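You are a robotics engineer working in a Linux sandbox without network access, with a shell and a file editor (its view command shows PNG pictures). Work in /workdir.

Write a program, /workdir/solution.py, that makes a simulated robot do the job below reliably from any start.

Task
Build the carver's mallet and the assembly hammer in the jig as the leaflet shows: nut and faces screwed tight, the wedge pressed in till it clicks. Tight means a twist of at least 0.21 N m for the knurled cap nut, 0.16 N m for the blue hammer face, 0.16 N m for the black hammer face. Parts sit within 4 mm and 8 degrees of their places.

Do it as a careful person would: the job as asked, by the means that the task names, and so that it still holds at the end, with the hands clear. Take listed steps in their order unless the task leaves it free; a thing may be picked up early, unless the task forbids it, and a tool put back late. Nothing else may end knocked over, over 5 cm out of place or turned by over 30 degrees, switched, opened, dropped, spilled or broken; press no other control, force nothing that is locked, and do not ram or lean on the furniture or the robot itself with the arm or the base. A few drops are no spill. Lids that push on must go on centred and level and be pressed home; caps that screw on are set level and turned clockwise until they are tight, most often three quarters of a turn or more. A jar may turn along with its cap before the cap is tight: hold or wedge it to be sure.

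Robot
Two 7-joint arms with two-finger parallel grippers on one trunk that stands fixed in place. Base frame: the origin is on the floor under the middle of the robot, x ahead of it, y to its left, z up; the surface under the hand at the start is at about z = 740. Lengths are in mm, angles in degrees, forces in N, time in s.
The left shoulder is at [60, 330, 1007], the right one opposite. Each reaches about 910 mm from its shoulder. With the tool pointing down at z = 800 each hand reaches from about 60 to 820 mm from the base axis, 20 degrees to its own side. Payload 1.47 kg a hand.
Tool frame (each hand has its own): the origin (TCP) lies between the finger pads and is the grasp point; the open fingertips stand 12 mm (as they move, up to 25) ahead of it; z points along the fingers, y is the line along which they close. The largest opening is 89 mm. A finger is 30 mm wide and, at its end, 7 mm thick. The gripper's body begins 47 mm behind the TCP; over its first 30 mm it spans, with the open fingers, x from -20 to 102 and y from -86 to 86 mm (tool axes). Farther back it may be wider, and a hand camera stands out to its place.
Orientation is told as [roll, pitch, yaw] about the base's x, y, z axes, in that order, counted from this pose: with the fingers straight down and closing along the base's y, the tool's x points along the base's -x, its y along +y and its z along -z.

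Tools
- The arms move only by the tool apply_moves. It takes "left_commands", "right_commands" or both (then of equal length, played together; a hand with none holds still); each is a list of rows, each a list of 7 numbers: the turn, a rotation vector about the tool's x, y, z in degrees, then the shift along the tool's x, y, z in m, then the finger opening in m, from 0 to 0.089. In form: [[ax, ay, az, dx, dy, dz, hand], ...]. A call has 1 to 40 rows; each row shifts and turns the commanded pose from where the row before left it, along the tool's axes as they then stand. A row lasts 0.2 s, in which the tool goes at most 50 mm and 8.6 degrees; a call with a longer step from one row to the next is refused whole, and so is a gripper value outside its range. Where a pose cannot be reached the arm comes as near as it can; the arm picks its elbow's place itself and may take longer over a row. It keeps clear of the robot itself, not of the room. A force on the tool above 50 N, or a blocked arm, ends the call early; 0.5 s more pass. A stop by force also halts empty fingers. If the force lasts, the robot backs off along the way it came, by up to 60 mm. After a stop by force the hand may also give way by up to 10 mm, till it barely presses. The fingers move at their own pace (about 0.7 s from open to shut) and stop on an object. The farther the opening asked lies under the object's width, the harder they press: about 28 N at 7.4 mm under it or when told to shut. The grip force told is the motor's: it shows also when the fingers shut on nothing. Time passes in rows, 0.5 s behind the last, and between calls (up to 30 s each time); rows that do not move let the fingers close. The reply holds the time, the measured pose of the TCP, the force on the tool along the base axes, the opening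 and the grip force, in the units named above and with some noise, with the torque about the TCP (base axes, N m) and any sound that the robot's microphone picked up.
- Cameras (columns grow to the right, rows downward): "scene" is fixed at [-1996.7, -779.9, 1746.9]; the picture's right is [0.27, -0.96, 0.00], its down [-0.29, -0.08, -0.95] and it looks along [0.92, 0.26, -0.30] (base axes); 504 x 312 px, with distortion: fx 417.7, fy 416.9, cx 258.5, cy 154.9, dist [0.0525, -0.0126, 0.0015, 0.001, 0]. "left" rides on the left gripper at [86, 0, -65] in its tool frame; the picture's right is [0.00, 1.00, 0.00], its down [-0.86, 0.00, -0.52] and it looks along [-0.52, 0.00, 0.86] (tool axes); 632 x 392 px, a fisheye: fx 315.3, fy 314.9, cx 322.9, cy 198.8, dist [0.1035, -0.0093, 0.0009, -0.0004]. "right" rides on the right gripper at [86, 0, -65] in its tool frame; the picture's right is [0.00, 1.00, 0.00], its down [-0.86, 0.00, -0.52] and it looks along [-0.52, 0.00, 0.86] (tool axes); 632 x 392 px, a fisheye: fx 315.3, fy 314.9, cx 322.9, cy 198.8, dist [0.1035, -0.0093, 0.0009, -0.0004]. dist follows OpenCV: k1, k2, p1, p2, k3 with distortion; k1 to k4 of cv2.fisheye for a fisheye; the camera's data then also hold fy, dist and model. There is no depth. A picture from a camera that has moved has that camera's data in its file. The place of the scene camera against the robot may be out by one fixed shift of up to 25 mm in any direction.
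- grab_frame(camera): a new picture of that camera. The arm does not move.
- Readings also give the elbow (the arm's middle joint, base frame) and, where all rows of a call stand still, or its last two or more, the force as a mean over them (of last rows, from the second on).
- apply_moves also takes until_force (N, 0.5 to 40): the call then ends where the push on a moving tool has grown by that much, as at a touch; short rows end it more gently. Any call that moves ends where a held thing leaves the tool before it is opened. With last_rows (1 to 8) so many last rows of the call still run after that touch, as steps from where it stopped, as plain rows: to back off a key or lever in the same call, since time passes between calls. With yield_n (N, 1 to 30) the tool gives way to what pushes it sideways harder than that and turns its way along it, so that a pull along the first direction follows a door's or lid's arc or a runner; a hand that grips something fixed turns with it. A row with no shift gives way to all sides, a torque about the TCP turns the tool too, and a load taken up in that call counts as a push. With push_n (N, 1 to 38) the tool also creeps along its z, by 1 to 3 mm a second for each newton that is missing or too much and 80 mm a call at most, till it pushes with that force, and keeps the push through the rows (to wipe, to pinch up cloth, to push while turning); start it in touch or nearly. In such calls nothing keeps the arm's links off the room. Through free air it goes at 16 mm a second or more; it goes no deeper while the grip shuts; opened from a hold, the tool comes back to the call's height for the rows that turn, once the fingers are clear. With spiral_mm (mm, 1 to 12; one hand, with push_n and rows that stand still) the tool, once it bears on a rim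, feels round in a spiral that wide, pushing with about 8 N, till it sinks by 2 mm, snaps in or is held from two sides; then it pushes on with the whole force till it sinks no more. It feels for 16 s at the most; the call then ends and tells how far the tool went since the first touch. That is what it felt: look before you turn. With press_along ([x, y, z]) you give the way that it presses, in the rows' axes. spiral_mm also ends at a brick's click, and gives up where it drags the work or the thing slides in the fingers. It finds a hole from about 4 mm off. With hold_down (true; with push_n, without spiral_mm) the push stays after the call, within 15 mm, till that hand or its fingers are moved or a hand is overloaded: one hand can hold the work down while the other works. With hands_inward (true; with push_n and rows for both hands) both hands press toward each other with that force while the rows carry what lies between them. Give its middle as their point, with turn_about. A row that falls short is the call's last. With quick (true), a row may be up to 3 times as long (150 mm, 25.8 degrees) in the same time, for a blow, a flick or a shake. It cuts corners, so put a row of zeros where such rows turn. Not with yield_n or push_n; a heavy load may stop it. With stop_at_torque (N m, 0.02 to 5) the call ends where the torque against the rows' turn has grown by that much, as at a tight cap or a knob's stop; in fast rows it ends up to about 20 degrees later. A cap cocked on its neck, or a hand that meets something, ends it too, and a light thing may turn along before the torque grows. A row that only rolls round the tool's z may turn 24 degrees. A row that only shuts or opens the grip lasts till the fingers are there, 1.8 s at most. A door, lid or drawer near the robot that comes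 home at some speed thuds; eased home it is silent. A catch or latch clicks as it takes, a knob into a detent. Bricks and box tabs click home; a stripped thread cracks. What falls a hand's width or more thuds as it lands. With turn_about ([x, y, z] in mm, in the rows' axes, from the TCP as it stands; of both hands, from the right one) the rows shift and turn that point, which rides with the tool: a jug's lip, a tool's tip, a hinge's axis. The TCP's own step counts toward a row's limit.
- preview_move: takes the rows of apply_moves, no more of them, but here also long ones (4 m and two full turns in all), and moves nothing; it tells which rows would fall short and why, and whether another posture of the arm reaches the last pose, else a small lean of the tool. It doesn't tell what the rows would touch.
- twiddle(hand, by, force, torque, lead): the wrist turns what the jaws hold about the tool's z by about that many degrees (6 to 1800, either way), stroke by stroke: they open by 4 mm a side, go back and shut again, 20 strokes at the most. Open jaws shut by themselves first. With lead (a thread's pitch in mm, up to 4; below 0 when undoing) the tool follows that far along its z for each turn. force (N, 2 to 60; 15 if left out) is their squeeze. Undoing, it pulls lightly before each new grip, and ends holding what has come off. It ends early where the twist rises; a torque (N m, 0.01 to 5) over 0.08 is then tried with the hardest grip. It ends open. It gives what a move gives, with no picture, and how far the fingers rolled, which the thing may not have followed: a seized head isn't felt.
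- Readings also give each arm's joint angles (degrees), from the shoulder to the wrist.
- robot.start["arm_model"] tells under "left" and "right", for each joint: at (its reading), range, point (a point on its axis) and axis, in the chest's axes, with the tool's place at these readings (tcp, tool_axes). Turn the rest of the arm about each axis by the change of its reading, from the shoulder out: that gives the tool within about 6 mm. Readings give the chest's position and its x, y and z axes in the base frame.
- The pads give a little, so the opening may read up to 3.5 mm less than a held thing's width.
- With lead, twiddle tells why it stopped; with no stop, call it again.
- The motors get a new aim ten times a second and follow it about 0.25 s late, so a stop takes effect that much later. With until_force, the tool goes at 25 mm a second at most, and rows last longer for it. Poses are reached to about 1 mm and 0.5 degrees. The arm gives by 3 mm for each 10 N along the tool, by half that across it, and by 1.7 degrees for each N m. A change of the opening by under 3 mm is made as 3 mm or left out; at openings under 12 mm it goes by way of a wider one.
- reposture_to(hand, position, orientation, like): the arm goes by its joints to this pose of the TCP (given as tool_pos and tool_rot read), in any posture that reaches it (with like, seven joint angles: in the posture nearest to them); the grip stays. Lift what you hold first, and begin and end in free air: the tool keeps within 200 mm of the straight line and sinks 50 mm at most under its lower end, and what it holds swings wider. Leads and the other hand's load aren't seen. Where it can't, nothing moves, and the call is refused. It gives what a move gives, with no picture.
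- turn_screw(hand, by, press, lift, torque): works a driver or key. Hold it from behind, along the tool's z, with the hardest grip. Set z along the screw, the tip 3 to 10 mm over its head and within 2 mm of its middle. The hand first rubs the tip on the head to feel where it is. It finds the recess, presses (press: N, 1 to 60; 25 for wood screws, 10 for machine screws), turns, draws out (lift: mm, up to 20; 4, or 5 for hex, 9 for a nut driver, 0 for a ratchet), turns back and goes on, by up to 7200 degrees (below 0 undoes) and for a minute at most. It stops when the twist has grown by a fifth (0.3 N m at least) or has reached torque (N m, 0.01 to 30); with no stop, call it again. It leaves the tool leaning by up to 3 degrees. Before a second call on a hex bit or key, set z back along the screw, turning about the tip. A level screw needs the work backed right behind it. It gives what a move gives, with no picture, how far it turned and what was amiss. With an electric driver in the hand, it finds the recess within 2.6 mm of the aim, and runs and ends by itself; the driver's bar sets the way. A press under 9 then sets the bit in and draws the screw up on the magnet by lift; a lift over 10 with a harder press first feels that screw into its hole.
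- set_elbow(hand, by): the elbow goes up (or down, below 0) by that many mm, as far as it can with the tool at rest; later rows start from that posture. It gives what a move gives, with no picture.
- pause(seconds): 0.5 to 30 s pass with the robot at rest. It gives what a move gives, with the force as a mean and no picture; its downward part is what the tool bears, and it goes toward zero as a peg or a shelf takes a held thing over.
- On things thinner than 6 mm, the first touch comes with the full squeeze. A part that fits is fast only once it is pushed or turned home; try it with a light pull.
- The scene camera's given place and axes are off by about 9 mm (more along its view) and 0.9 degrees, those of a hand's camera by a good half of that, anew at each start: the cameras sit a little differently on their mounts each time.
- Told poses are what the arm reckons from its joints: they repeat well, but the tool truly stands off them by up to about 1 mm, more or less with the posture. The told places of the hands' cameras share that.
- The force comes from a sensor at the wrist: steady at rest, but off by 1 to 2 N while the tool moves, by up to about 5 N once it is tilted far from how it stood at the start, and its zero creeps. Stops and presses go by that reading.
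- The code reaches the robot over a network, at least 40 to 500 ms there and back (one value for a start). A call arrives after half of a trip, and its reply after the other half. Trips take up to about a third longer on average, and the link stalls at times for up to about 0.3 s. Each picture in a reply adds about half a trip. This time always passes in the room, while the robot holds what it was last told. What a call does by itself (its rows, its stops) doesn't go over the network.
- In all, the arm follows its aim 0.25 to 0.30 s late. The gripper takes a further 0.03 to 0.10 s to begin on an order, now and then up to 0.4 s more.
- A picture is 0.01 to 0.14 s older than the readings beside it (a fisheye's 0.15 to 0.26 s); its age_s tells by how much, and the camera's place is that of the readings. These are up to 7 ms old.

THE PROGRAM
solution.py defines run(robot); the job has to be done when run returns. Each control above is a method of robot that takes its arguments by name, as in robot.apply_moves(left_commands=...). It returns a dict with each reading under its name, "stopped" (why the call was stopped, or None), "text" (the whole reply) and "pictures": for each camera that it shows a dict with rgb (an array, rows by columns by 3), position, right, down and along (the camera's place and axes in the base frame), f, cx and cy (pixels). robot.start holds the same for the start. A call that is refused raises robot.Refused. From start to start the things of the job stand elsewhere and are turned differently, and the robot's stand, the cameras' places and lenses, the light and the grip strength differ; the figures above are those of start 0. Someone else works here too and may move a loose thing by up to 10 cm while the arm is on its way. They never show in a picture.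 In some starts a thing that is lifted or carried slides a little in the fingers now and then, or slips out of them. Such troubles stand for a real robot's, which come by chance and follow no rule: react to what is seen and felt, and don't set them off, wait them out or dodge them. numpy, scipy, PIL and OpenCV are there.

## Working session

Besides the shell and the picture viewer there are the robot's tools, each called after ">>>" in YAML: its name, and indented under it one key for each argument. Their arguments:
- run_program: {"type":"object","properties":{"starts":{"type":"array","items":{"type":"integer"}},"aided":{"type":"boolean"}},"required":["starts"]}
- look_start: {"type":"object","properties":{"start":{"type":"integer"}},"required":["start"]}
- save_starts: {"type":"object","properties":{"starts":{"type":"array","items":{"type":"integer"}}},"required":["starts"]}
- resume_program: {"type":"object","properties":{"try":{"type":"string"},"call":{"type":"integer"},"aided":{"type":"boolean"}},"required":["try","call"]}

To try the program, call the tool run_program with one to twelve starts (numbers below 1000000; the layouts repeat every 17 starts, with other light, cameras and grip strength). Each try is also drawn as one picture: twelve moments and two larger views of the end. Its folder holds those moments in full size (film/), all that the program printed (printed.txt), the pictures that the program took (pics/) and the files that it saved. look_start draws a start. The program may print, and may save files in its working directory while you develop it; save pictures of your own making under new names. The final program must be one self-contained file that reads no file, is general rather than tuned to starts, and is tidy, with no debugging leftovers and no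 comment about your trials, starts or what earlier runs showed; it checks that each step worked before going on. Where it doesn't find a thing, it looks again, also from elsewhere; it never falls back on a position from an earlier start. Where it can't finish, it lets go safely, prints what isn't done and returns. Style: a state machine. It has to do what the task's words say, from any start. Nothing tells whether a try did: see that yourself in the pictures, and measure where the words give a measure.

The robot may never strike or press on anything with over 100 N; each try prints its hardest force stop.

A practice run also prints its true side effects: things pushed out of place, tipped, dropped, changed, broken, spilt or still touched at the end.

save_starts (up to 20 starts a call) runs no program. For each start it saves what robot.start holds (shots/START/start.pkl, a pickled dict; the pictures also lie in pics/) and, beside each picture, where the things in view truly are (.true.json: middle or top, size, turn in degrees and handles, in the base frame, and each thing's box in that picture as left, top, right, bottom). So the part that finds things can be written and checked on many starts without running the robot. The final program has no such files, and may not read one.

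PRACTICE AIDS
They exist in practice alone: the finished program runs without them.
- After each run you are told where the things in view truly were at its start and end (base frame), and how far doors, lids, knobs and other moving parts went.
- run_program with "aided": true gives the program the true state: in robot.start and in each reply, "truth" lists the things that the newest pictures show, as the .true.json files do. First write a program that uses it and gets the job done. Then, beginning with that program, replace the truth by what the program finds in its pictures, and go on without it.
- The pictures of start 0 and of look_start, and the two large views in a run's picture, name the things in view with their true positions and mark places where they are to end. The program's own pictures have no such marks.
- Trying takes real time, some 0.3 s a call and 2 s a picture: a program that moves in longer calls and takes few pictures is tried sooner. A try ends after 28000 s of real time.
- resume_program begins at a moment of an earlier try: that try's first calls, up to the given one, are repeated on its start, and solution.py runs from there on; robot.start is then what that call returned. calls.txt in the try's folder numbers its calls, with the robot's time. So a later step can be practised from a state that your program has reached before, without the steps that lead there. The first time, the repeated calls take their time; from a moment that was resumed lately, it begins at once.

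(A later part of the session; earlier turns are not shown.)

```bash
cd /workdir && cat src/30_kin.py src/40_room.py src/50_arm.py src/55_spanner.py
```

```text
# -------------------------------------------------------------- kinematics

def spins(axis, angles):
    """Rotation matrices about one axis for many angles in radians."""
    cross = np.cross(np.eye(3), axis)
    angles = np.asarray(angles)[..., None, None]
    return np.eye(3) + np.sin(angles) * cross + (1 - np.cos(angles)) * cross @ cross


def apply(matrices, vectors):
    return (matrices @ vectors[..., None])[..., 0]


class Chain:
    """An arm whose joints turn about z and y by turns when it stands upright."""

    AXES = (Z, Y, Z, Y, Z, Y, Z)
    COMFORT = np.array([(-130, 130), (-70, 95), (-110, 110), (34, 152), (-168, 168), (-75, 135), (-168, 168)])

    def __init__(self, start, hand):
        model = start["arm_model"][hand]
        pose = shift(*start["chest position"])
        pose[:3, :3] = np.transpose(start["chest axes"])
        points, signs = [], []
        for point, axis, angle, upright in zip(model["point"], model["axis"], model["at"], self.AXES):
            points.append(carry(pose, point))
            signs.append(np.sign(pose[:3, :3] @ axis @ upright))
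            pose = pose @ shift(*point) @ turn(unit(np.array(axis)), -angle) @ inverse(shift(*point))
        self.signs = np.array(signs)
        self.shoulder = points[1]
        self.upper, self.fore = points[3] - points[1], points[5] - points[3]
        self.hand = carry(pose, model["tcp"]) - points[5]
        self.tool_axes = Rotation.from_matrix(pose[:3, :3] @ np.transpose(model["tool_axes"])).as_matrix()
        limits = np.array(model["range"])
        self.low = np.maximum(limits[:, 0] + 5, self.COMFORT[:, 0])
        self.high = np.minimum(limits[:, 1] - 5, self.COMFORT[:, 1])

    def forward(self, postures):
        """Tool poses, elbows and wrists for rows of joint angles."""
        angles = np.radians(np.atleast_2d(postures) * self.signs)
        turns = list(itertools.accumulate((spins(a, q) for a, q in zip(self.AXES, angles.T)), np.matmul))
        elbows = self.shoulder + turns[2] @ self.upper
        wrists = elbows + turns[3] @ self.fore
        tools = np.tile(np.eye(4), (len(angles), 1, 1))
        tools[:, :3, :3], tools[:, :3, 3] = turns[6] @ self.tool_axes, wrists + turns[5] @ self.hand
        return tools, elbows, wrists

    def postures(self, tool):
        """All rows of joint angles that give this pose, for a sweep of the last joint."""
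        q7 = np.radians(np.tile(np.arange(self.low[6], self.high[6], 2.0), 2))
        branch = np.repeat((-1, 1), len(q7) // 2)
        hand = tool[:3, :3] @ self.tool_axes.T @ spins(Z, -q7)
        span = place(tool) - hand @ self.hand - self.shoulder
        upper, fore = length(self.upper), length(self.fore)
        straight = np.arctan2(self.upper[0], self.upper[2]) - np.arctan2(self.fore[0], self.fore[2])
        with np.errstate(invalid="ignore"):
            q4 = straight + np.arccos((dot(span, span) - upper ** 2 - fore ** 2) / (2 * upper * fore))
            in_fore = spins(Y, -q4) @ self.upper + self.fore
            in_hand = apply(hand.transpose(0, 2, 1), span)
            q6 = branch * np.arccos(in_fore[:, 2] / np.hypot(in_hand[:, 0], in_hand[:, 2]))
        q6 -= np.arctan2(in_hand[:, 0], in_hand[:, 2])
        bent = apply(spins(Y, q6), in_hand)
        q5 = np.arctan2(0, in_fore[:, 0]) - np.arctan2(bent[:, 1], bent[:, 0])
        arm = hand @ spins(Y, -q6) @ spins(Z, -q5) @ spins(Y, -q4)
        q1, q3 = np.arctan2(arm[:, 1, 2], arm[:, 0, 2]), np.arctan2(arm[:, 2, 1], -arm[:, 2, 0])
        q2 = np.arccos(np.clip(arm[:, 2, 2], -1, 1))
        angles = np.r_[np.c_[q1, q2, q3, q4, q5, q6, q7], np.c_[q1 + np.pi, -q2, q3 + np.pi, q4, q5, q6, q7]]
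        angles = (np.degrees(angles[np.isfinite(angles).all(axis=1)]) * self.signs + 180) % 360 - 180
        return angles[np.all((angles >= self.low) & (angles <= self.high), axis=1)]

    def strain(self, postures):
        """How awkward postures are: the elbow swung out, or a joint near its end."""
        room = np.minimum(postures - self.low, self.high - postures)
        return (postures[..., 2] / 45) ** 2 + (postures[..., 4] / 140) ** 2 + np.sum(np.exp(-room / 10), axis=-1)

    def follow(self, posture, tool):
        """The posture that a straight move to this pose leads to, the joints turning the least; or None."""
        for _ in range(8):
            tools = self.forward(posture + 1e-4 * np.eye(8, 7, -1))[0]
            errors = ((tool - tools)[:, :3] / (1, 1, 1, 300)).reshape(8, -1)
            if length(errors[0]) < 5e-4:
                return posture if np.all((posture >= self.low) & (posture <= self.high)) else None
            step = np.linalg.lstsq((errors[0] - errors[1:]).T / 1e-4, errors[0], rcond=1e-3)[0]
            posture = posture + step * min(1, 15 / length(step))
        return None

    def easiest(self, tool, count=3):
        """A few clearly different postures for this pose, the least strained first."""
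        postures, found = self.postures(tool), []
        while len(postures) and len(found) < count:
            found.append(postures[np.argmin(self.strain(postures))])
            postures = postures[np.max(abs(postures - found[-1]), axis=1) > 25]
        return found


def aimed(yaw, tilt):
    """A tool that leans from straight down towards a heading, with its camera on that side."""
    return turn(Z, yaw) @ turn(Y, -tilt) @ turn(X, 180)


# --------------------------------------------------------------- clearance
# The robot is a cloud of balls (x, y, z, radius), the room a set of boxes with rounded corners.

BODY_BALLS = np.array([
    (0, -30, -67, 24), (0, 0, -69, 24), (0, 30, -67, 24), (0, -22, -95, 32), (0, 22, -95, 32),
    (0, -14, -130, 39), (0, 14, -130, 39), (0, 0, -170, 43), (0, 0, -210, 46), (0, 0, -255, 50),
    (0, 44, -165, 15), (-44, 0, -98, 28), (92, 0, -78, 23), (70, 0, -98, 12), (50, 0, -112, 12)], float)


def hand_balls(opening):
    """The fingers, the gripper's body, its camera and the wrist, in the tool's frame."""
    finger = np.array([(-11, 3.5, -4, 4), (0, 3.5, -4, 4), (11, 3.5, -4, 4), (-10, 5, -14, 5), (10, 5, -14, 5),
                       (-9, 6, -27, 7), (9, 6, -27, 7), (-6, 9, -43, 11), (6, 9, -43, 11),
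                       (0, 16, -58, 15), (0, 30, -75, 13)]) + (0, opening / 2, fingertip(opening), 0)
    return np.r_[finger, finger * (1, -1, 1, 1), BODY_BALLS]


def carry_balls(poses, balls):
    """The balls as they lie in each of the poses."""
    poses = np.reshape(poses, (-1, 4, 4))
    centres = balls[:, :3] @ poses[:, :3, :3].transpose(0, 2, 1) + poses[:, None, :3, 3]
    return np.dstack([centres, np.tile(balls[:, 3], (len(poses), 1))])


def link_balls(starts, ends, radius, count):
    shares = np.linspace(0, 1, count)[:, None]
    centres = starts[:, None] * (1 - shares) + ends[:, None] * shares
    return np.dstack([centres, np.full(centres.shape[:2], radius)])


def shape_balls(shape, pose):
    """Balls that roughly cover a carried thing."""
    balls = []
    for centre, half, _ in shape.bulk:
        radius = min(half)
        steps = [np.linspace(radius - h, h - radius, int(np.ceil(h / max(radius, 12))) + (h > radius)) for h in half]
        balls += [(*carry(pose @ centre, point), radius) for point in itertools.product(*steps)]
    return np.array(balls)


def apart(balls, others):
    """The gap between two clouds of balls."""
    return np.min(cdist(balls[:, :3], others[:, :3]) - balls[:, 3:] - others[:, 3])


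class Room:
    """The table and the (shape, pose) things on it."""

    def __init__(self, table, things):
        self.table = table
        bulk = [(inverse(pose @ centre), half, rounding)
                for shape, pose in things for centre, half, rounding in shape.bulk]
        self.backs, self.halves, self.roundings = (np.array(column) for column in zip(*bulk))

    def gaps(self, balls):
        """How far each ball is from the nearest thing."""
        local = np.tensordot(balls[..., :3], self.backs[:, :3, :3], (-1, -1)) + self.backs[:, :3, 3]
        x, y, z = np.moveaxis(abs(local) - self.halves, -1, 0)

        def beyond(a, b):
            return np.hypot(np.maximum(a, 0), np.maximum(b, 0)) + np.minimum(np.maximum(a, b), 0)

        sideways = beyond(x + self.roundings, y + self.roundings) - self.roundings
        return np.min(beyond(sideways, z), axis=-1) - balls[..., 3]

    def heights(self, balls):
        return balls[..., 2] - balls[..., 3] - self.table

    def clearance(self, balls):
        return np.min(np.minimum(self.gaps(balls), self.heights(balls)), axis=-1)


# -------------------------------------------------------------------- arms

class Setback(Exception):
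    """A step did not work out; the job looks at what there is and goes on from there."""


class Link:
    """The robot, its newest readings and what it has heard."""

    def __init__(self, robot):
        self.robot, self.reply, self.sounds = robot, robot.start, []

    def call(self, control, **arguments):
        try:
            self.reply = getattr(self.robot, control)(**arguments)
        except self.robot.Refused as refusal:
            raise Setback(f"{control} was refused: {refusal}") from None
        self.sounds += re.findall(r"heard:(.*)", self.reply["text"])
        return self.reply


class Arm:
    """One arm with its gripper and camera. Its poses are freed of the arm's own small offset."""

    WIDE_OPEN = 88.0
    STRAY = 15.0

    def __init__(self, link, hand):
        self.link, self.hand = link, hand
        self.side = 1 if hand == "left" else -1
        self.chain = Chain(link.reply, hand)
        self.camera = Camera(link.reply["pictures"][hand], read_pose(link.reply, hand))
        self.home = self.chain.easiest(shift(330, 520 * self.side, 1100) @ aimed(35 * self.side, 0))[0]
        self.offset = np.zeros(3)
        self.asked = self.WIDE_OPEN
        self.other = None
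        self.way_out = None
        self.load = None
        self.load_pose = None

    def reading(self, name):
        return np.array(self.link.reply[f"{self.hand}_{name}"], float)

    @property
    def pose(self):
        return moved(read_pose(self.link.reply, self.hand), -self.offset)

    @property
    def posture(self):
        return self.reading("joint angles")

    @property
    def opening(self):
        return float(self.reading("opening"))

    def look(self, opening=None):
        """A view once the arm has settled, with the fingers opened so far."""
        if opening in (None, self.asked):
            self.link.call("pause", seconds=0.5)
        else:
            self.grip(opening)
        picture = self.link.robot.grab_frame(camera=self.hand)["pictures"][self.hand]
        return View(self.camera, picture["rgb"], self.pose, self.opening)

    # ---- straight moves

    def play(self, steps, **options):
        """Sends steps of the tool as rows; returns why they ended early, or None."""
        rows = [[*rotvec(step).tolist(), *(place(step) / 1000).tolist(), self.asked / 1000] for step in steps]
        reply = self.link.call("apply_moves", **{self.hand + "_commands": rows[:40]}, **options)
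        too_far = re.search(r"out of reach.*?row (\d+)", reply["text"])
        if too_far and not reply["stopped"]:
            back = [-value for value in rows[int(too_far[1]) - 1][:6]] + [self.asked / 1000]
            self.link.call("apply_moves", **{self.hand + "_commands": [back]})
            return "out of reach"
        return reply["stopped"] or (self.play(steps[40:], **options) if steps[40:] else None)

    def glide(self, *goals, speed=120.0, **options):
        """Goes straight through the poses."""
        poses = [self.pose]
        for goal in goals:
            start = poses[-1]
            way = inverse(start) @ goal
            count = int(max(length(place(way)) / (0.2 * speed), length(rotvec(way)) / 7)) + 1
            poses += [blend(start, goal, (k + 1) / count) for k in range(count)]
        return self.play([inverse(a) @ b for a, b in itertools.pairwise(poses)], **options)

    def grip(self, opening):
        self.asked = float(np.clip(opening, 0, self.WIDE_OPEN))
        self.play([np.eye(4)])

    def go_in(self, way_out):
        """Notes that the hand leaves free air here, and in which direction it gets back."""
        self.way_out = way_out, place(self.pose)

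    def back_out(self, **options):
        """Gets back to free air; returns why it could not, or None."""
        if self.way_out:
            direction, free = self.way_out
            goal = moved(self.pose, direction * max(dot(free - place(self.pose), direction), 0))
            if stopped := self.glide(goal, speed=80, **options):
                return stopped
        self.way_out = None
        return None

    # ---- planning

    def arm_balls(self, postures):
        tools, elbows, wrists = self.chain.forward(postures)
        flanges = tools[:, :3, 3] - 215 * tools[:, :3, 2]
        return np.hstack([link_balls(flanges, wrists, 50, 3), link_balls(wrists, elbows, 66, 8),
                          link_balls(elbows, 0 * elbows + self.chain.shoulder, 70, 4)])

    def balls(self, postures):
        hand = hand_balls(self.opening)
        if self.load:
            hand = np.r_[hand, shape_balls(self.load.shape, self.load_pose)]
        return np.hstack([carry_balls(self.chain.forward(postures)[0], hand), self.arm_balls(postures)])

    def sweep(self, postures, opening):
        """One cloud of balls for the empty hand and its arm in all these postures."""
        hand = carry_balls(self.chain.forward(postures)[0], hand_balls(opening))
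        return np.hstack([hand, self.arm_balls(postures)]).reshape(-1, 4)

    @cached_property
    def parked(self):
        return self.sweep(self.home, self.WIDE_OPEN)

    def route(self, poses, opening, room):
        """The cost and the postures of straight moves through the poses, or None if they are blocked."""
        hand = carry_balls(poses, hand_balls(opening))
        gap = np.min(room.gaps(hand))
        if gap < 1.0 or np.min(room.heights(hand)) < 0:
            return None
        for last in self.chain.easiest(poses[-1]):
            postures = [last]
            for pose in poses[-2::-1]:
                postures.insert(0, self.chain.follow(postures[0], pose))
                if postures[0] is None:
                    break
            else:
                postures = np.array(postures)
                if (np.min(room.clearance(self.arm_balls(postures))) > 10
                        and apart(self.sweep(postures, opening), self.other.parked) > 10):
                    return np.max(self.chain.strain(postures)) + 2 * np.exp(-gap / 5), postures
        return None

    def clearances(self, postures, room):
        """How far the arm and its load are from the room, and from the other arm, in each posture."""
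        balls, theirs = self.balls(postures), self.other.balls(self.other.posture)[0]
        return np.c_[room.clearance(balls), [apart(mine, theirs) for mine in balls]]

    def hop_is_clear(self, ends, margins, roomy, room):
        """Whether the straight way between two postures keeps the margins at its ends, and more between them."""
        postures = np.linspace(*ends, int(length(ends[1] - ends[0]) / 3) + 2)
        track = self.chain.forward(postures)[0][:, None, :3, 3]
        needed = np.minimum(margins[0] + 0.2 * length(track - track[0]), margins[1] + 0.2 * length(track - track[-1]))
        return np.all(self.clearances(postures, room) > np.minimum(needed, roomy))

    def way_to(self, goal, room):
        """Postures that lead to the goal by clear hops."""
        ends = np.array([self.posture, goal])
        margins = np.maximum(self.clearances(ends, room) - 3, [[-np.inf], [-3]])
        stops = [*ends, self.home]
        for posture, pose in zip(ends, self.chain.forward(ends)[0]):
            for back, rise in ((60, 0), (140, 0), (0, 80), (60, 160), (60, room.table + 350 - pose[2, 3])):
                stops.append(self.chain.follow(posture, moved(pose @ shift(z=-back), rise * Z)))
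        random = np.random.default_rng(0)
        stops = [stop for stop in stops if stop is not None]
        for extra, roomy in ((0, 22), (20, 22), (50, 22), (50, 15), (120, 10)):
            scattered = random.dirichlet([0.3] * len(stops), extra) @ stops + random.normal(0, 20, (extra, 7))
            nodes = np.r_[stops[2:], np.clip(scattered, self.chain.low, self.chain.high)]
            nodes = np.r_[ends, nodes[np.all(self.clearances(nodes, room) > roomy, axis=1)]]
            needed = np.r_[margins, np.full((len(nodes) - 2, 2), roomy)]
            times = 30 + np.max(abs(nodes[:, None] - nodes), axis=-1)
            while (after := shortest_path(times, indices=1, return_predecessors=True)[1])[0] >= 0:
                way, hop = [], [0, after[0]]
                while self.hop_is_clear(nodes[hop], needed[hop], roomy, room):
                    way.append(nodes[hop[1]])
                    if hop[1] == 1:
                        return way
                    hop = [hop[1], after[hop[1]]]
                times[hop, hop[::-1]] = np.inf
        raise Setback(f"the {self.hand} arm finds no clear way")

    # ---- moves through free air

    def reposture(self, posture):
        pose = moved(self.chain.forward(posture)[0][0], self.offset) @ POINTING_DOWN
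        angles = Rotation.from_matrix(pose[:3, :3]).as_euler("xyz", degrees=True)
        reply = self.link.call("reposture_to", hand=self.hand, position=place(pose).tolist(),
                               orientation=angles.tolist(), like=posture.tolist())
        return reply["stopped"] or (np.max(abs(self.posture - posture)) > 2 * self.STRAY and "wrong posture")

    def trace(self, track):
        """Goes through postures: by rows as far as these keep near them, else by a short change of posture."""
        posture, goals = self.posture, []
        for planned, pose in zip(track, self.chain.forward(track)[0]):
            posture = self.chain.follow(posture, pose)
            if posture is None or np.max(abs(posture - planned)) > self.STRAY:
                break
            goals.append(pose)
        rest = track[max(len(goals), 1):]
        stopped = self.glide(*goals, speed=220) if goals else self.reposture(track[0])
        return stopped or (len(rest) and self.trace(rest))

    def travel(self, goal, room):
        if np.max(abs(goal - self.posture)) < self.STRAY and np.allclose(self.chain.forward(goal)[0], self.pose, atol=3):
            return
        track = []
        for start, end in itertools.pairwise([self.posture, *self.way_to(goal, room)]):
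            steps = [inverse(a) @ b for a, b in itertools.pairwise(self.chain.forward(np.linspace(start, end, 11))[0])]
            count = max(max(length(place(step)) / 4, length(rotvec(step)) / 0.68) for step in steps)
            track += list(np.linspace(start, end, int(max(count, np.max(abs(end - start)) / 9)) + 2)[1:])
        stopped = self.trace(np.array(track)) or (np.max(abs(goal - self.posture)) > 8 and self.reposture(goal))
        note("travel", len(track), "off", np.round(self.posture - goal))
        if stopped:
            raise Setback(f"the {self.hand} arm was stopped on its way: {stopped}")

    def facing(self, point, distance, yaw, tilt):
        """The pose of the tool in which its camera looks at a point."""
        pose = aimed(yaw, tilt)
        return moved(pose, point - carry(pose @ self.camera.mount, distance * Z))


class Spanner:
    """A hand that turns its load on a thread. Angles count clockwise from the start of a stroke."""

    def __init__(self, arm, reach):
        self.arm, self.reach = arm, reach
        self.axis = reach.pose @ shift(z=2.5)
        self.stroke = reach.stroke - 5
        self.to_go = 360.0 * arm.load.seat.turns
        self.idle_twists = []

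    @property
    def angle(self):
        return 100 - heading((inverse(self.axis) @ self.arm.pose @ self.arm.load_pose @ turn(Z, 100))[:, 0])

    def wrench(self):
        """The two sideways forces and the twist that the wrist feels, in the thread's axes."""
        force, lever = self.arm.reading("contact_force"), (place(self.arm.pose) - place(self.axis)) / 1000
        moment = self.arm.reading("moment") + np.cross(lever, force)
        return np.r_[force @ self.axis[:3, :2], moment @ self.axis[:3, 2]]

    def swing(self, angle, pace, *first_steps, **options):
        count, load, start = int(abs(angle) / pace) + 1, self.arm.load_pose, self.angle
        step = load @ turn(Z, -angle / count) @ inverse(load)
        stopped = self.arm.play([*first_steps] + [step] * count, quick=pace > 8, **options)
        if stopped and "torque" not in stopped:
            raise Setback(f"the hand was stopped as it turned: {stopped}")
        self.to_go -= max(self.angle - start, 0)

    def catch(self):
        """Starts the thread under a slight push, and tries with a light pull whether it holds."""
        load = self.arm.load_pose
        self.swing(self.stroke, 8, load @ shift(z=-1.5) @ inverse(load))
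        note("caught at", place(inverse(self.axis) @ self.arm.pose @ load), self.wrench())
        return bool(self.arm.glide(moved(self.arm.pose, 12 * self.axis[:3, 2]), speed=10, until_force=5))

    def release(self):
        """Opens the fingers; returns the wrench that went with them."""
        held = self.wrench()
        self.arm.grip(self.reach.opening)
        return held - self.wrench()

    def go_back(self):
        arm, grip = self.arm, self.reach.grip
        arm.load_pose = inverse(grip.pose)
        self.swing(-self.angle, 23, inverse(arm.pose) @ self.axis @ turn(Z, -self.angle) @ grip.pose)
        self.idle_twists.append(self.wrench()[2])

    def run_on(self):
        """A stroke with a light grip; returns whether it got stiff. A sideways force tells where the axis truly is."""
        self.go_back()
        self.arm.asked = self.reach.grip.width - 4.5
        pace = 8 if self.to_go < self.stroke + 60 else 23 if self.reach.grip.pose[2, 2] < -0.999 else 12
        self.swing(self.stroke, pace, np.eye(4), stop_at_torque=0.18)
        if self.arm.opening < self.arm.asked + 2:
            raise Setback(f"the {self.arm.load.name} is not on its thread")
        strain = self.release()
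        self.axis = self.axis @ shift(*np.clip(0.15 * strain[:2], -1, 1))
        note("stroke", strain, self.angle, self.to_go)
        return strain[2] > 0.07 or self.angle < self.stroke - 10

    def tighten(self, enough):
        """Small steps with the hardest grip, till the twist is enough or the fingers slide; returns the twist."""
        self.go_back()
        self.arm.grip(0)
        felt = []
        while len(felt) < 2 or (len(felt) < 11 and 0.08 < max(felt) < enough):
            self.swing(4.0, 8)
            felt.append(self.wrench()[2] - np.median(self.idle_twists))
        note("twists", np.array(felt), "to go", self.to_go, self.wrench())
        return max(felt) if length(self.release()[:2]) < 10 else 0.0
```

```bash
cd /workdir && cat src/60_things.py src/65_find.py
```

```text
# -------------------------------------------------------- things of the job

@dataclass(eq=False)
class Grip:
    """A way to hold a part: the tool's pose in the part's frame, and the point of the pads that bears."""
    pose: np.ndarray
    width: float
    point: np.ndarray
    cost: float


def pinch(width, height, depth, tilt, cost=0.0, yaw=0.0, lying=False):
    """Pads on the part's axis at that height, with the fingertips reaching that deep towards the table."""
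    lean = tilt - 90 * np.sign(tilt) if lying else tilt
    inset = depth / (abs(np.sin(np.radians(lean))) + np.cos(np.radians(lean)))
    point = np.array([-np.sign(lean) * max(15 - inset, 0), 0, fingertip(width) - inset])
    return Grip(shift(z=height) @ aimed(yaw, tilt) @ shift(*-point), width, point, cost)


@dataclass(eq=False)
class Seat:
    """A part's place on another thing and the length of its way in; a thread's turns and the twist when tight."""
    base: "Thing"
    pose: np.ndarray
    travel: float
    turns: int = 0
    twist: float = 0.0
    clicks: bool = False


@dataclass(eq=False)
class Thing:
    """Something on the table.

    tint: its brightness, redness and blueness against the mat, then how far each may stray.
    folds: in how many turns about its z it looks the same.
    lies: its pose over the point of the table where it lies.
    level: the height of its outline as seen from above.
    grips, holds: the ways to carry it, and to keep it still in its seat.
    """
    name: str
    shape: Shape
    tint: tuple
    folds: int
    lies: np.ndarray
    level: float
    seat: Seat = None
    grips: list = None
    holds: list = None
    blue_end: np.ndarray = None
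    pose: np.ndarray = None

    def middle(self, pose):
        corners = self.shape.corners()
        return carry(pose, (corners.min(axis=0) + corners.max(axis=0)) / 2)

    def folds_from_above(self, pose):
        return self.folds if abs(pose[2, 2]) > 0.9 else 1

    def alike(self, pose):
        return [pose @ turn(Z, 360 * k / self.folds) for k in range(self.folds)]

    def turned_like(self, pose, model):
        """Of the poses that come to the same as the first, the one nearest to the model."""
        between = inverse(pose) @ model
        angle = heading((between[0, 0] + between[1, 1], between[1, 0] - between[0, 1]))
        return pose @ turn(Z, angle if self.folds == ROUND else round(angle * self.folds / 360) * 360 / self.folds)

    def refit(self, views, pose, reaches):
        """Fits the thing where it lies."""
        doubt = (5, 5, 0, 0, 0, 0 if self.folds_from_above(pose) == ROUND else 10)
        return fit(views, self.shape, pose, doubt, reaches, frame=shift(*self.middle(pose)))

    def right_way_round(self, views, pose):
        if self.blue_end is None:
            return True
        ends = carry(pose, [self.blue_end, self.blue_end * (1, -1, 1)])
        blueness = sum(sample(view.tints, view.pixels(ends))[..., 2].mean(axis=1) for view in views)
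        return blueness[0] > blueness[1]


ROUND = 24
UPRIGHT = np.eye(4)
METAL = None
MAT = (0.0, 0.0, 0.0, 0.70, 0.07, 0.08)
PAPER = (0.85, 0.20, 0.15, 0.40, 0.12, 0.15)
WOOD = (0.40, 0.43, -0.25, 0.30, 0.12, 0.15)
BLACK = (-0.55, 0.24, 0.15, 0.35, 0.10, 0.10)
BLUE = (0.0, -0.22, 0.66, 0.35, 0.18, 0.22)
BROWN = (-0.30, 0.47, -0.02, 0.30, 0.14, 0.13)
CREAM = (0.60, 0.31, -0.08, 0.30, 0.10, 0.12)
ORANGE = (0.14, 0.61, -0.42, 0.33, 0.13, 0.21)
RED = (-0.12, 0.95, -0.05, 0.35, 0.30, 0.18)
YELLOW = (0.40, 0.38, -0.58, 0.30, 0.10, 0.20)

# Name, height, radius at the top and at the bottom, tint.
RINGS = (("brass cone", 14, 21.5, 14.3, METAL), ("brown ring", 12, 23.5, 23.5, BROWN),
         ("cream ring", 18, 25, 25, CREAM), ("red ring", 10, 26, 26, RED), ("yellow ring", 18, 27, 27, YELLOW),
         ("black ring", 10, 28, 28, BLACK), ("orange ring", 16, 29, 29, ORANGE), ("brass disc", 8, 25.3, 25.3, METAL))
# How far the tool leans when it threads a part on, and how unwelcome that is: at 45 degrees the spindle
# passes between the gripper and its camera.
LEANS = ((45, 0.0), (38, 1.5), (55, 3.0), (25, 9.0), (0, 9.0))


def lying(height, middle):
    return shift(-middle, 0, height) @ turn(Y, 90)


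def make_parts(jig):
    """The parts in the order of the leaflet."""
    def handle_grips(width, height):
        return [pinch(width, height, 13, tilt, cost, lying=True)
                for tilt, cost in ((-55, 0.0), (-65, 0.5), (-45, 2.0), (-75, 2.0), (-90, 3.0), (90, 4.0))]

    mallet = Thing("mallet handle", mallet_handle_shape(), ORANGE, ROUND, lying(30, MALLET_END / 2), 32,
                   Seat(jig, shift(*MALLET_SOCKET, PLATE_TOP), SOCKET_TOP - PLATE_TOP), handle_grips(27, 94),
                   [pinch(28, 78, 13, -tilt, (90 - tilt) / 30, lying=True) for tilt in (90, 75, 60)])
    hammer = Thing("hammer handle", hammer_handle_shape(), BROWN, 2, lying(27, HAMMER_END / 2), 32,
                   Seat(jig, shift(*HAMMER_SOCKET, PLATE_TOP), SOCKET_TOP - PLATE_TOP), handle_grips(26.5, 115))
    parts, level = [mallet, hammer], MALLET_SHOULDER
    for name, height, top, bottom, tint in RINGS:
        bore = 10.4 if name == "brass disc" else 9.6
        shape = ring_shape(height, (top, top), (bottom, bottom), (bore, bore), rounding=0.0 if tint is METAL else 1.0)
        hold = height / 2 if top == bottom else height - 2
        grips = [pinch(2 * top, hold, hold - 1.5, tilt, cost) for tilt, cost in LEANS]
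        seat = Seat(mallet, shift(z=level), MALLET_END - level)
        parts.append(Thing(name, shape, tint, ROUND, UPRIGHT, height, seat, grips))
        level += height
    nut = Thing("cap nut", nut_shape(), METAL, ROUND, UPRIGHT, 12,
                Seat(mallet, shift(z=level), MALLET_END - level, turns=6, twist=0.21),
                [pinch(31.6, 8, 5, tilt, cost) for tilt, cost in ((0, 0.0), (25, 1.0), (45, 2.0))])
    collar = Thing("collar", ring_shape(12, (13.6, 18.9), (11.7, 16.7), (9.1, 12.5), 2.8), METAL, 2, UPRIGHT, 12,
                   Seat(hammer, shift(z=HAMMER_SHOULDER), HAMMER_END - HAMMER_SHOULDER),
                   [pinch(width, 10, 8.5, tilt, cost + extra, yaw)
                    for width, yaw, extra in ((27.2, 90, 0.0), (37.8, 0, 1.0)) for tilt, cost in LEANS])
    head = Thing("hammer head", head_shape(), CREAM, 1, UPRIGHT, 32,
                 Seat(hammer, shift(z=HAMMER_SHOULDER + 12), HAMMER_END - HAMMER_SHOULDER - 12),
                 [pinch(50.5, HEAD_AXIS, 16, tilt, tilt / 30, yaw) for yaw in (90, -90) for tilt in (0, 25, 45)],
                 [pinch(50.5, HEAD_AXIS, 16, tilt, abs(tilt) / 15, yaw)
                  for yaw in (90, -90) for tilt in (0, -25, -45, 25, 45)],
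                 blue_end=np.array([(x, y, 43) for x in (-9, 0, 9) for y in (-35, -38)]))
    wedge = Thing("wedge", wedge_shape(), RED, 2, lying(7, 16.5), 10,
                  Seat(hammer, shift(z=HAMMER_END - BLADE), BLADE, clicks=True),
                  [pinch(31.8, height, 5.5, tilt, cost, lying=True)
                   for height, tilt, cost in ((31, -45, 0.0), (29, -35, 1.0), (34.5, -60, 1.5), (34.5, 90, 3.0))])
    for (width, along, yaw), tilt in itertools.product(((31.8, 9.5, 0), (31.8, 9.5, 180), (33, 0, 90), (33, 0, -90)), (30, 55)):
        grip = pinch(width, 7, 5.5, tilt, 14.0 + (along == 0), yaw)
        wedge.grips.append(replace(grip, pose=inverse(wedge.lies) @ shift(along) @ grip.pose))
    parts += [nut, collar, head, wedge]
    for name, tint, end in (("black face", BLACK, 1), ("blue face", BLUE, -1)):
        seat = Seat(head, shift(0, end * HEAD_END, HEAD_AXIS) @ turn(X, -90 * end), STUD_END - HEAD_END,
                    turns=4, twist=0.16)
        grips = [pinch(45.8, 13, 10, tilt, cost) for tilt, cost in ((0, 0.0), (25, 8.0), (45, 12.0))]
        parts.append(Thing(name, face_shape(), tint, ROUND, UPRIGHT, 18, seat, grips))
    return parts


# ------------------------------------------------------------ finding things

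class Chart:
    """The table from straight above, as some views show it between the (shape, pose) things that stand on it."""

    CELL = 2.0

    def __init__(self, views, table, standing=(), low=(180, -720), high=(980, 680)):
        self.views, self.table, self.standing = views, table, standing
        axes = [np.arange(start, end, self.CELL, dtype=np.float32) for start, end in zip(low, high)]
        self.cells = np.dstack(np.meshgrid(*axes, table, indexing="ij"))
        self.layers = {}
        self.unclaimed = np.ones(self.cells.shape[:2], np.float32)

    def layer(self, level):
        """Each view's tints at that height over the table, and how much each view counts there."""
        if level not in self.layers:
            coarse, size = self.cells[2::5, 2::5] + level * Z, self.cells.shape[1::-1]
            tints, weights = [], []
            for view in self.views:
                pixels = cv2.resize(view.pixels(coarse).astype(np.float32), size)
                sight = place(view.pose) - coarse
                merit = (unit(sight)[..., 2] ** 4 * (300 / length(sight)) ** 2).astype(np.float32)
                tints.append(sample(view.tints, pixels))
                weights.append(sample(view.window(self.standing), pixels) * cv2.resize(merit, size))
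            self.layers = {level: (tints, weights / (np.sum(weights, axis=0) + 0.01))}
        return self.layers[level]

    def likeness(self, tint, level):
        """How well the table matches a tint at that height. Bare metal takes any colour but the mat's."""
        if tint is METAL:
            return np.sum(self.layer(level)[1], axis=0) - self.likeness(MAT, level)
        middle, spread = np.reshape(tint, (2, 3))
        total = 0
        for tints, weight in zip(*self.layer(level)):
            off = cv2.transform(tints, np.c_[np.diag(1 / spread), -middle / spread])
            total += weight / (1 + np.square(cv2.transform(off * off, np.ones((1, 3))) / 1.5))
        return total

    def stencil(self, shape, pose):
        """Positive where the shape covers the table, negative round it."""
        corners = carry(pose, shape.corners())
        count = int(np.max(length(corners[:, :2])) / self.CELL) + 5
        steps = np.arange(-count, count + 1) * self.CELL
        heights = np.linspace(1, min(np.max(corners[:, 2]), 50) - 1, 7)
        points = np.stack(np.meshgrid(steps, steps, heights, indexing="ij"), axis=-1)
        inside = np.any(shape.depth(carry(inverse(pose), points)) > -0.3, axis=2).astype(np.float32)
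        rim = cv2.dilate(inside, cv2.getStructuringElement(cv2.MORPH_ELLIPSE, (9, 9))) - inside
        return inside / inside.sum() - 0.9 * rim / rim.sum()

    def peaks(self, likeness, stencil, yaws, count):
        """The (score, spot on the table) at which the turned stencil matches best."""
        middle = (len(stencil) // 2,) * 2
        turned = (cv2.warpAffine(stencil, cv2.getRotationMatrix2D(middle, float(yaw), 1), stencil.shape)
                  for yaw in yaws)
        scores = np.array([cv2.filter2D(likeness, -1, each, borderType=cv2.BORDER_CONSTANT) for each in turned])
        best, found = scores.max(axis=0) * self.unclaimed, []
        floor = max(0.12, 0.4 * best.max())
        while len(found) < count and best.max() > floor:
            i, j = np.unravel_index(np.argmax(best), best.shape)
            found.append((best[i, j], shift(*self.cells[i, j]) @ turn(Z, yaws[np.argmax(scores[:, i, j])])))
            cv2.circle(best, (int(j), int(i)), 15, 0, -1)
        return found

    def best_views(self, point, count=3):
        def merit(view):
            sight = place(view.pose) - point
            shown = np.mean(view.shows(point + 20 * CORNERS * (1, 1, 0), self.standing))
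            return (shown - 0.6) * sight[2] / length(sight) ** 2
        return [view for view in sorted(self.views, key=merit)[-count:] if merit(view) > 0]

    def claim(self, shape, pose):
        """Keeps later searches off the place of a thing."""
        corners = (carry(pose, shape.corners()) - self.cells[0, 0])[:, 1::-1] / self.CELL
        cv2.fillConvexPoly(self.unclaimed, cv2.convexHull(corners.astype(np.int32)), 0)

    def sightings(self, thing):
        """The likeliest (merit, pose) of a thing: by its colour and outline from above, then by its edges."""
        stencil, found = self.stencil(thing.shape, thing.lies), []
        folds = thing.folds_from_above(thing.lies)
        yaws = np.arange(0, 360 / folds, 15 if len(stencil) < 60 else 6)
        likeness = self.likeness(thing.tint, thing.level)
        for score, spot in self.peaks(likeness, stencil, yaws, 6 if thing.tint is METAL else 2):
            views = self.best_views(place(spot))
            for yaw in () if not views else (0, 180) if folds == 1 else (0,):
                pose, support = thing.refit(views, spot @ turn(Z, yaw) @ thing.lies, (6, 4, 2.5, 2))
                found.append((support * np.sqrt(score) * thing.right_way_round(views, pose), pose))
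        return found

    def find(self, things):
        """The poses of those things that the chart shows, by thing. Coloured things claim their places first."""
        poses = {}
        for metal in (False, True):
            group = sorted((thing for thing in things if (thing.tint is METAL) == metal), key=lambda thing: thing.level)
            sightings = [(merit, pose, thing) for thing in group for merit, pose in self.sightings(thing)]
            for merit, pose, thing in sorted(sightings, key=lambda sighting: -sighting[0]):
                cell = (thing.middle(pose) - self.cells[0, 0])[None, None, 1::-1] / self.CELL
                if merit > 0.3 and thing not in poses and sample(self.unclaimed, cell).item() > 0.5:
                    poses[thing] = pose
                    self.claim(thing.shape, pose)
        return poses

    def mat(self):
        """Points of the table well inside the mat's edge."""
        green = (self.likeness(MAT, 0) > 0.6).astype(np.uint8)
        outlines, _ = cv2.findContours(green, cv2.RETR_EXTERNAL, cv2.CHAIN_APPROX_SIMPLE)
        edge = cv2.convexHull(max(outlines, key=cv2.contourArea))
        inner = cv2.erode(cv2.fillConvexPoly(0 * green, edge, 1), np.ones((61, 61)), borderValue=0)
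        return self.cells[::10, ::10][inner[::10, ::10] > 0]

    def jig(self, thing):
        """Roughly the pose of the jig, which faces the robot; or None."""
        likeness = self.likeness(thing.tint, thing.level) / 2 + self.likeness(METAL, thing.level) / 2
        for score, spot in self.peaks(likeness, self.stencil(thing.shape, thing.lies), np.arange(-40, 41, 2), 1):
            if score > 0.4:
                return spot
        return None

    def leaflet(self, thing):
        """The leaflet's pose by its lower edge, with paper behind it and mat before and beside it; or None."""
        x, y = np.mgrid[-130:131, -130:131] * self.CELL
        behind = (x > 0) & (x < 24)
        paper, before = behind & (abs(y) < 212), (x < 0) & (x > -16) & (abs(y) < 212)
        ends, beside = paper & (abs(y) > 180), behind & (abs(y) > 216) & (abs(y) < 250)
        stencil = sum(share * patch / patch.sum()
                      for share, patch in ((0.3, paper), (-0.3, before), (0.2, ends), (-0.2, beside)))
        likeness = self.likeness(thing.tint, thing.level) - self.likeness(MAT, thing.level)
        found = []
        for score, spot in self.peaks(likeness, stencil, np.arange(-30, 31, 2), 3):
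            pose, support = fit(self.views, thing.shape, spot, (8, 15, 0, 0, 0, 3), (12, 8, 5, 3))
            found.append((score * (support + 0.5), pose))
        merit, pose = max(found, key=lambda sighting: sighting[0], default=(0, None))
        return pose if merit > 0.2 else None


def calibrate(views, jig, guess):
    """Corrects the camera of these views by the jig; returns the jig's pose and how well it fits."""
    def match_alone(view):
        best, support = guess, 0.0
        for offset in sorted(itertools.product(range(-24, 25, 12), repeat=2), key=length):
            if support < 0.84:
                trial = fit([view], jig, shift(*offset) @ guess, (10, 10, 8, 1, 1, 2), (12, 8, 5, 3, 2))
                best, support = max((best, support), trial, key=lambda result: result[1])
        return match_outline(view, jig, best, 2) if support > 0.75 else None

    matches = list(filter(None, (match_alone(view) for view in views if len(view.trace(jig, guess)[0]) > 250)))
    if len(matches) < 3:
        return guess, 0.0
    views, doubt = [match.view for match in matches], (10, 10, 3, 0.1, 0.1, 2)
    pose, _ = fit(views, jig, guess, doubt, (30, 6), cameras=[views[0].camera], settled=matches)
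    return fit(views, jig, pose, doubt, (2, 1.5), cameras=[views[0].camera])
```

```bash
cd /workdir && cat src/70_bench.py
```

```text
# ---------------------------------------------------------------- planning

@dataclass
class Reach:
    """How an arm gets at a part in a pose: with which grip, from which posture, and how wide open.

    stroke: how far the hand can turn the part at one go. short: how far before its seat the hand has to let go.
    helper: how the other arm holds the thing that the part screws onto.
    """
    cost: float
    pose: np.ndarray
    grip: Grip
    posture: np.ndarray
    opening: float
    stroke: float = 0.0
    short: float = 0.0
    helper: "Reach" = None


@dataclass
class Errand:
    """One arm takes a part and brings it to its seat, or to a place on the table that is easier to reach."""
    part: Thing
    arm: Arm
    fetch: Reach
    bring: Reach
    to_seat: bool


class Bench:
    """What is where, and how the arms can move it."""

    HOVER, BACK_OFF = 55.0, 55.0
    FAIR_COST = 13.0
    SEEN = 0.5

    def __init__(self, arms):
        self.arms = arms
        self.table = 740.0
        self.jig = Thing("jig", jig_shape(), WOOD, 1, UPRIGHT, PLATE_TOP)
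        self.leaflet = Thing("leaflet", leaflet_shape(), PAPER, 1, UPRIGHT, 6)
        self.block = Thing("slotted block", block_shape(), WOOD, 2, UPRIGHT, 24)
        self.parts = make_parts(self.jig)
        self.head = self.parts[-1].seat.base
        self.done = []
        self.rests = []
        self.bare = np.zeros((0, 3))
        self.failures = Counter()

    @property
    def to_do(self):
        return [part for part in self.parts if part not in self.done]

    @property
    def missing(self):
        return [part for part in self.to_do if part.pose is None]

    def seat_pose(self, part):
        base = part.seat.base
        return (self.seat_pose(base) if base in self.to_do else base.pose) @ part.seat.pose

    def room(self, without=None, at_its_turn=False):
        """The room without one part: as it is now, or as it will be when that part's turn has come."""
        built = self.to_do[:self.to_do.index(without)] if at_its_turn else ()
        things = [(thing.shape, self.seat_pose(thing) if thing in built else thing.pose)
                  for thing in (self.jig, self.leaflet, self.block, *self.parts) if thing is not without]
        things = [(shape, pose) for shape, pose in things if pose is not None]
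        unseen = Shape()
        unseen.add_box((-300, -500, -100), (175, 500, 20), edges=False)
        unseen.add_box((-135, -35, 0), (-65, 35, 900), edges=False)
        for x, y, _ in (arm.chain.shoulder for arm in self.arms):
            unseen.add_box((x - 70, y - 70, 0), (x + 70, y + 70, 165), edges=False)
        if not len(self.bare):
            unseen.add_box((175, -700, 0), (1000, 700, 55), edges=False)
        if self.leaflet.pose is None:
            unseen.add_box((760, -700, 0), (1000, 700, 270), edges=False)
        return Room(self.table, [*things, *self.rests, (unseen, shift(z=self.table))])

    def take_stock(self, views):
        """Checks the places of the loose things against these views, and finds those that have none."""
        chart = Chart(views, self.table, [(part.shape, part.pose) for part in self.done])
        loose = [self.block, *self.to_do]
        for thing in loose:
            if thing.pose is not None:
                near = [view for view in chart.best_views(thing.middle(thing.pose))
                        if length(place(view.pose) - thing.middle(thing.pose)) < 380]
                if len(near) > 1 and thing.refit(near, thing.pose, (3, 2))[1] < self.SEEN:
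                    note("gone", thing.name)
                    thing.pose = None
        for thing in (self.jig, self.leaflet, *loose):
            if thing.pose is not None:
                chart.claim(thing.shape, thing.pose)
        for thing, pose in chart.find([thing for thing in loose if thing.pose is None]).items():
            note("found", thing.name, thing.middle(pose))
            thing.pose = pose
        if not len(self.bare):
            self.bare = chart.mat()

    def lean(self, view):
        """How the hammer is seen to lean in its socket, as it does under one face alone."""
        hammer = self.head.seat.base
        cluster = Cluster([(part.shape, part.pose) for part in self.done[self.done.index(self.head):]])
        seeds = [hammer.pose @ turn((x, y, 0)) @ inverse(hammer.pose) for x in (0, -1.5, 1.5, -3, 3) for y in (0, -2, 2)]
        lean, support = max((fit([view], cluster, seed, (0.3, 0.3, 0.3, 1, 1, 2), (10, 6, 4, 3, 2), frame=hammer.pose)
                             for seed in seeds), key=lambda result: result[1])
        note("lean", carry(lean, place(self.head.pose)) - place(self.head.pose), rotvec(lean), support)
        if support < 0.45:
            raise Setback("the hammer's head is not made out")
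        return lean

    def reach_on_table(self, arm, part, grip, pose, room):
        found = []
        for alike in part.alike(pose):
            tool = alike @ grip.pose
            if abs(tool[2, 1]) > 0.1 or tool[2, 2] > -0.4:
                continue
            hover = moved(tool, self.HOVER * Z)
            for spare, cost in ((22, 0.0), (10, 1.5)):
                route = arm.route([hover, blend(hover, tool, 0.6), tool], grip.width + spare, room)
                if route:
                    found.append(Reach(route[0] + cost, alike, grip, route[1][0], grip.width + spare))
                    break
        return min(found, key=lambda reach: reach.cost + abs(reach.posture[6]) / 150, default=None)

    def helpers(self, arm, thing, room):
        """The ways in which an arm can hold a seated thing still, each with the room that it takes."""
        found = []
        for grip in thing.holds:
            for alike in thing.alike(self.seat_pose(thing)):
                way_in = [alike @ grip.pose @ shift(z=-back) for back in np.linspace(self.BACK_OFF, 0, 3)]
                route = arm.route(way_in, grip.width + 24, room)
                if route:
                    reach = Reach(route[0] + grip.cost, alike, grip, route[1][0], grip.width + 24)
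                    found.append((reach, arm.sweep(route[1], reach.opening)))
        return found

    def reach_at_seat(self, arm, part, grip, room, helpers):
        seat, opening, found = part.seat, grip.width + 10, []
        if seat.twist:
            choices = [(stroke, 0, 150 / stroke) for stroke in (200, 120, 80, 50)]
        else:
            choices = [(0, short, short / 10) for short in (0, 11, 25, 45, 62) if short <= seat.travel - 8]
        for stroke, short, cost in choices:
            for alike in part.alike(self.seat_pose(part)):
                way_in = [alike @ shift(z=rise) @ grip.pose for rise in np.linspace(seat.travel + 32, short, 4)]
                way_in += [alike @ turn(Z, -angle) @ grip.pose for angle in np.arange(stroke, 0, -20)[::-1]]
                route = arm.route([*way_in, way_in[-1] @ shift(z=-self.BACK_OFF)], opening, room)
                if not route:
                    continue
                total, postures, helper = route[0] + cost + abs(route[1][:, 6].mean()) / 150, route[1], None
                if seat.twist:
                    sweep = arm.sweep(postures, opening)
                    gaps = [(apart(sweep, balls), reach) for reach, balls in helpers(arm.other)]
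                    costs = [(reach.cost / 2 + 5 * np.exp(-gap / 60), reach) for gap, reach in gaps if gap > 10]
                    if not costs:
                        continue
                    extra, helper = min(costs, key=lambda choice: choice[0])
                    total += extra
                found.append(Reach(total, alike, grip, postures[0], opening, stroke, short, helper))
            if found:
                return min(found, key=lambda reach: reach.cost)
        return None

    def stays_in_reach(self, part):
        room = self.room(part, at_its_turn=True)
        return any(self.reach_on_table(arm, part, grip, part.pose, room) for grip in part.grips for arm in self.arms)

    def spare_places(self, part):
        """Poses on the bare mat, those first that are roomy and near the middle of both arms' reach."""
        gaps = self.room(part).gaps(np.c_[self.bare + 5 * Z, np.zeros(len(self.bare))])
        off_middle = sum(abs(length((self.bare - arm.chain.shoulder)[:, :2]) - 520) for arm in self.arms)
        merit = np.where(gaps > 42, np.minimum(gaps, 65) - 0.1 * off_middle, -np.inf)
        for _ in range(8):
            if np.isfinite(np.max(merit)):
                spot = self.bare[np.argmax(merit)]
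                merit[length(self.bare - spot) < 90] = -np.inf
                for yaw in np.arange(0, 360 / part.folds_from_above(part.lies), 45):
                    yield shift(*spot) @ turn(Z, yaw) @ part.lies

    def errand(self, part):
        """The next errand that gets a part towards its seat."""
        now, later = self.room(part), self.room(part, at_its_turn=True)
        side = np.sign(place(inverse(self.jig.pose) @ self.seat_pose(part) @ shift(z=100))[1])
        holds = sorted(((grip.cost + 1.5 * (arm.side != side) + self.failures[arm, grip], arm, grip)
                        for arm in self.arms for grip in part.grips), key=lambda hold: hold[0])

        def on_table(pose, room):
            return cache(lambda arm, grip: self.reach_on_table(arm, part, grip, pose, room))

        def cheapest(source, target, limit):
            best = None
            for cost, arm, grip in holds:
                fetch = cost < limit - 1 and source(arm, grip)
                bring = fetch and cost + fetch.cost < limit and target(arm, grip)
                if bring and cost + fetch.cost + bring.cost < limit:
                    best, limit = Errand(part, arm, fetch, bring, target is seat), cost + fetch.cost + bring.cost
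            return best

        helpers = cache(lambda arm: self.helpers(arm, part.seat.base, later))
        seat = cache(lambda arm, grip: self.reach_at_seat(arm, part, grip, later, helpers))
        here = on_table(part.pose, now)
        for limit in (self.FAIR_COST, np.inf):
            errand = part is self.to_do[0] and cheapest(here, seat, limit)
            for pose in () if errand else self.spare_places(part):
                errand = errand or (cheapest(on_table(pose, later), seat, limit)
                                    and cheapest(here, on_table(pose, now), np.inf))
            if errand:
                return errand
        raise Setback(f"no hand can bring the {part.name} to its place")
```

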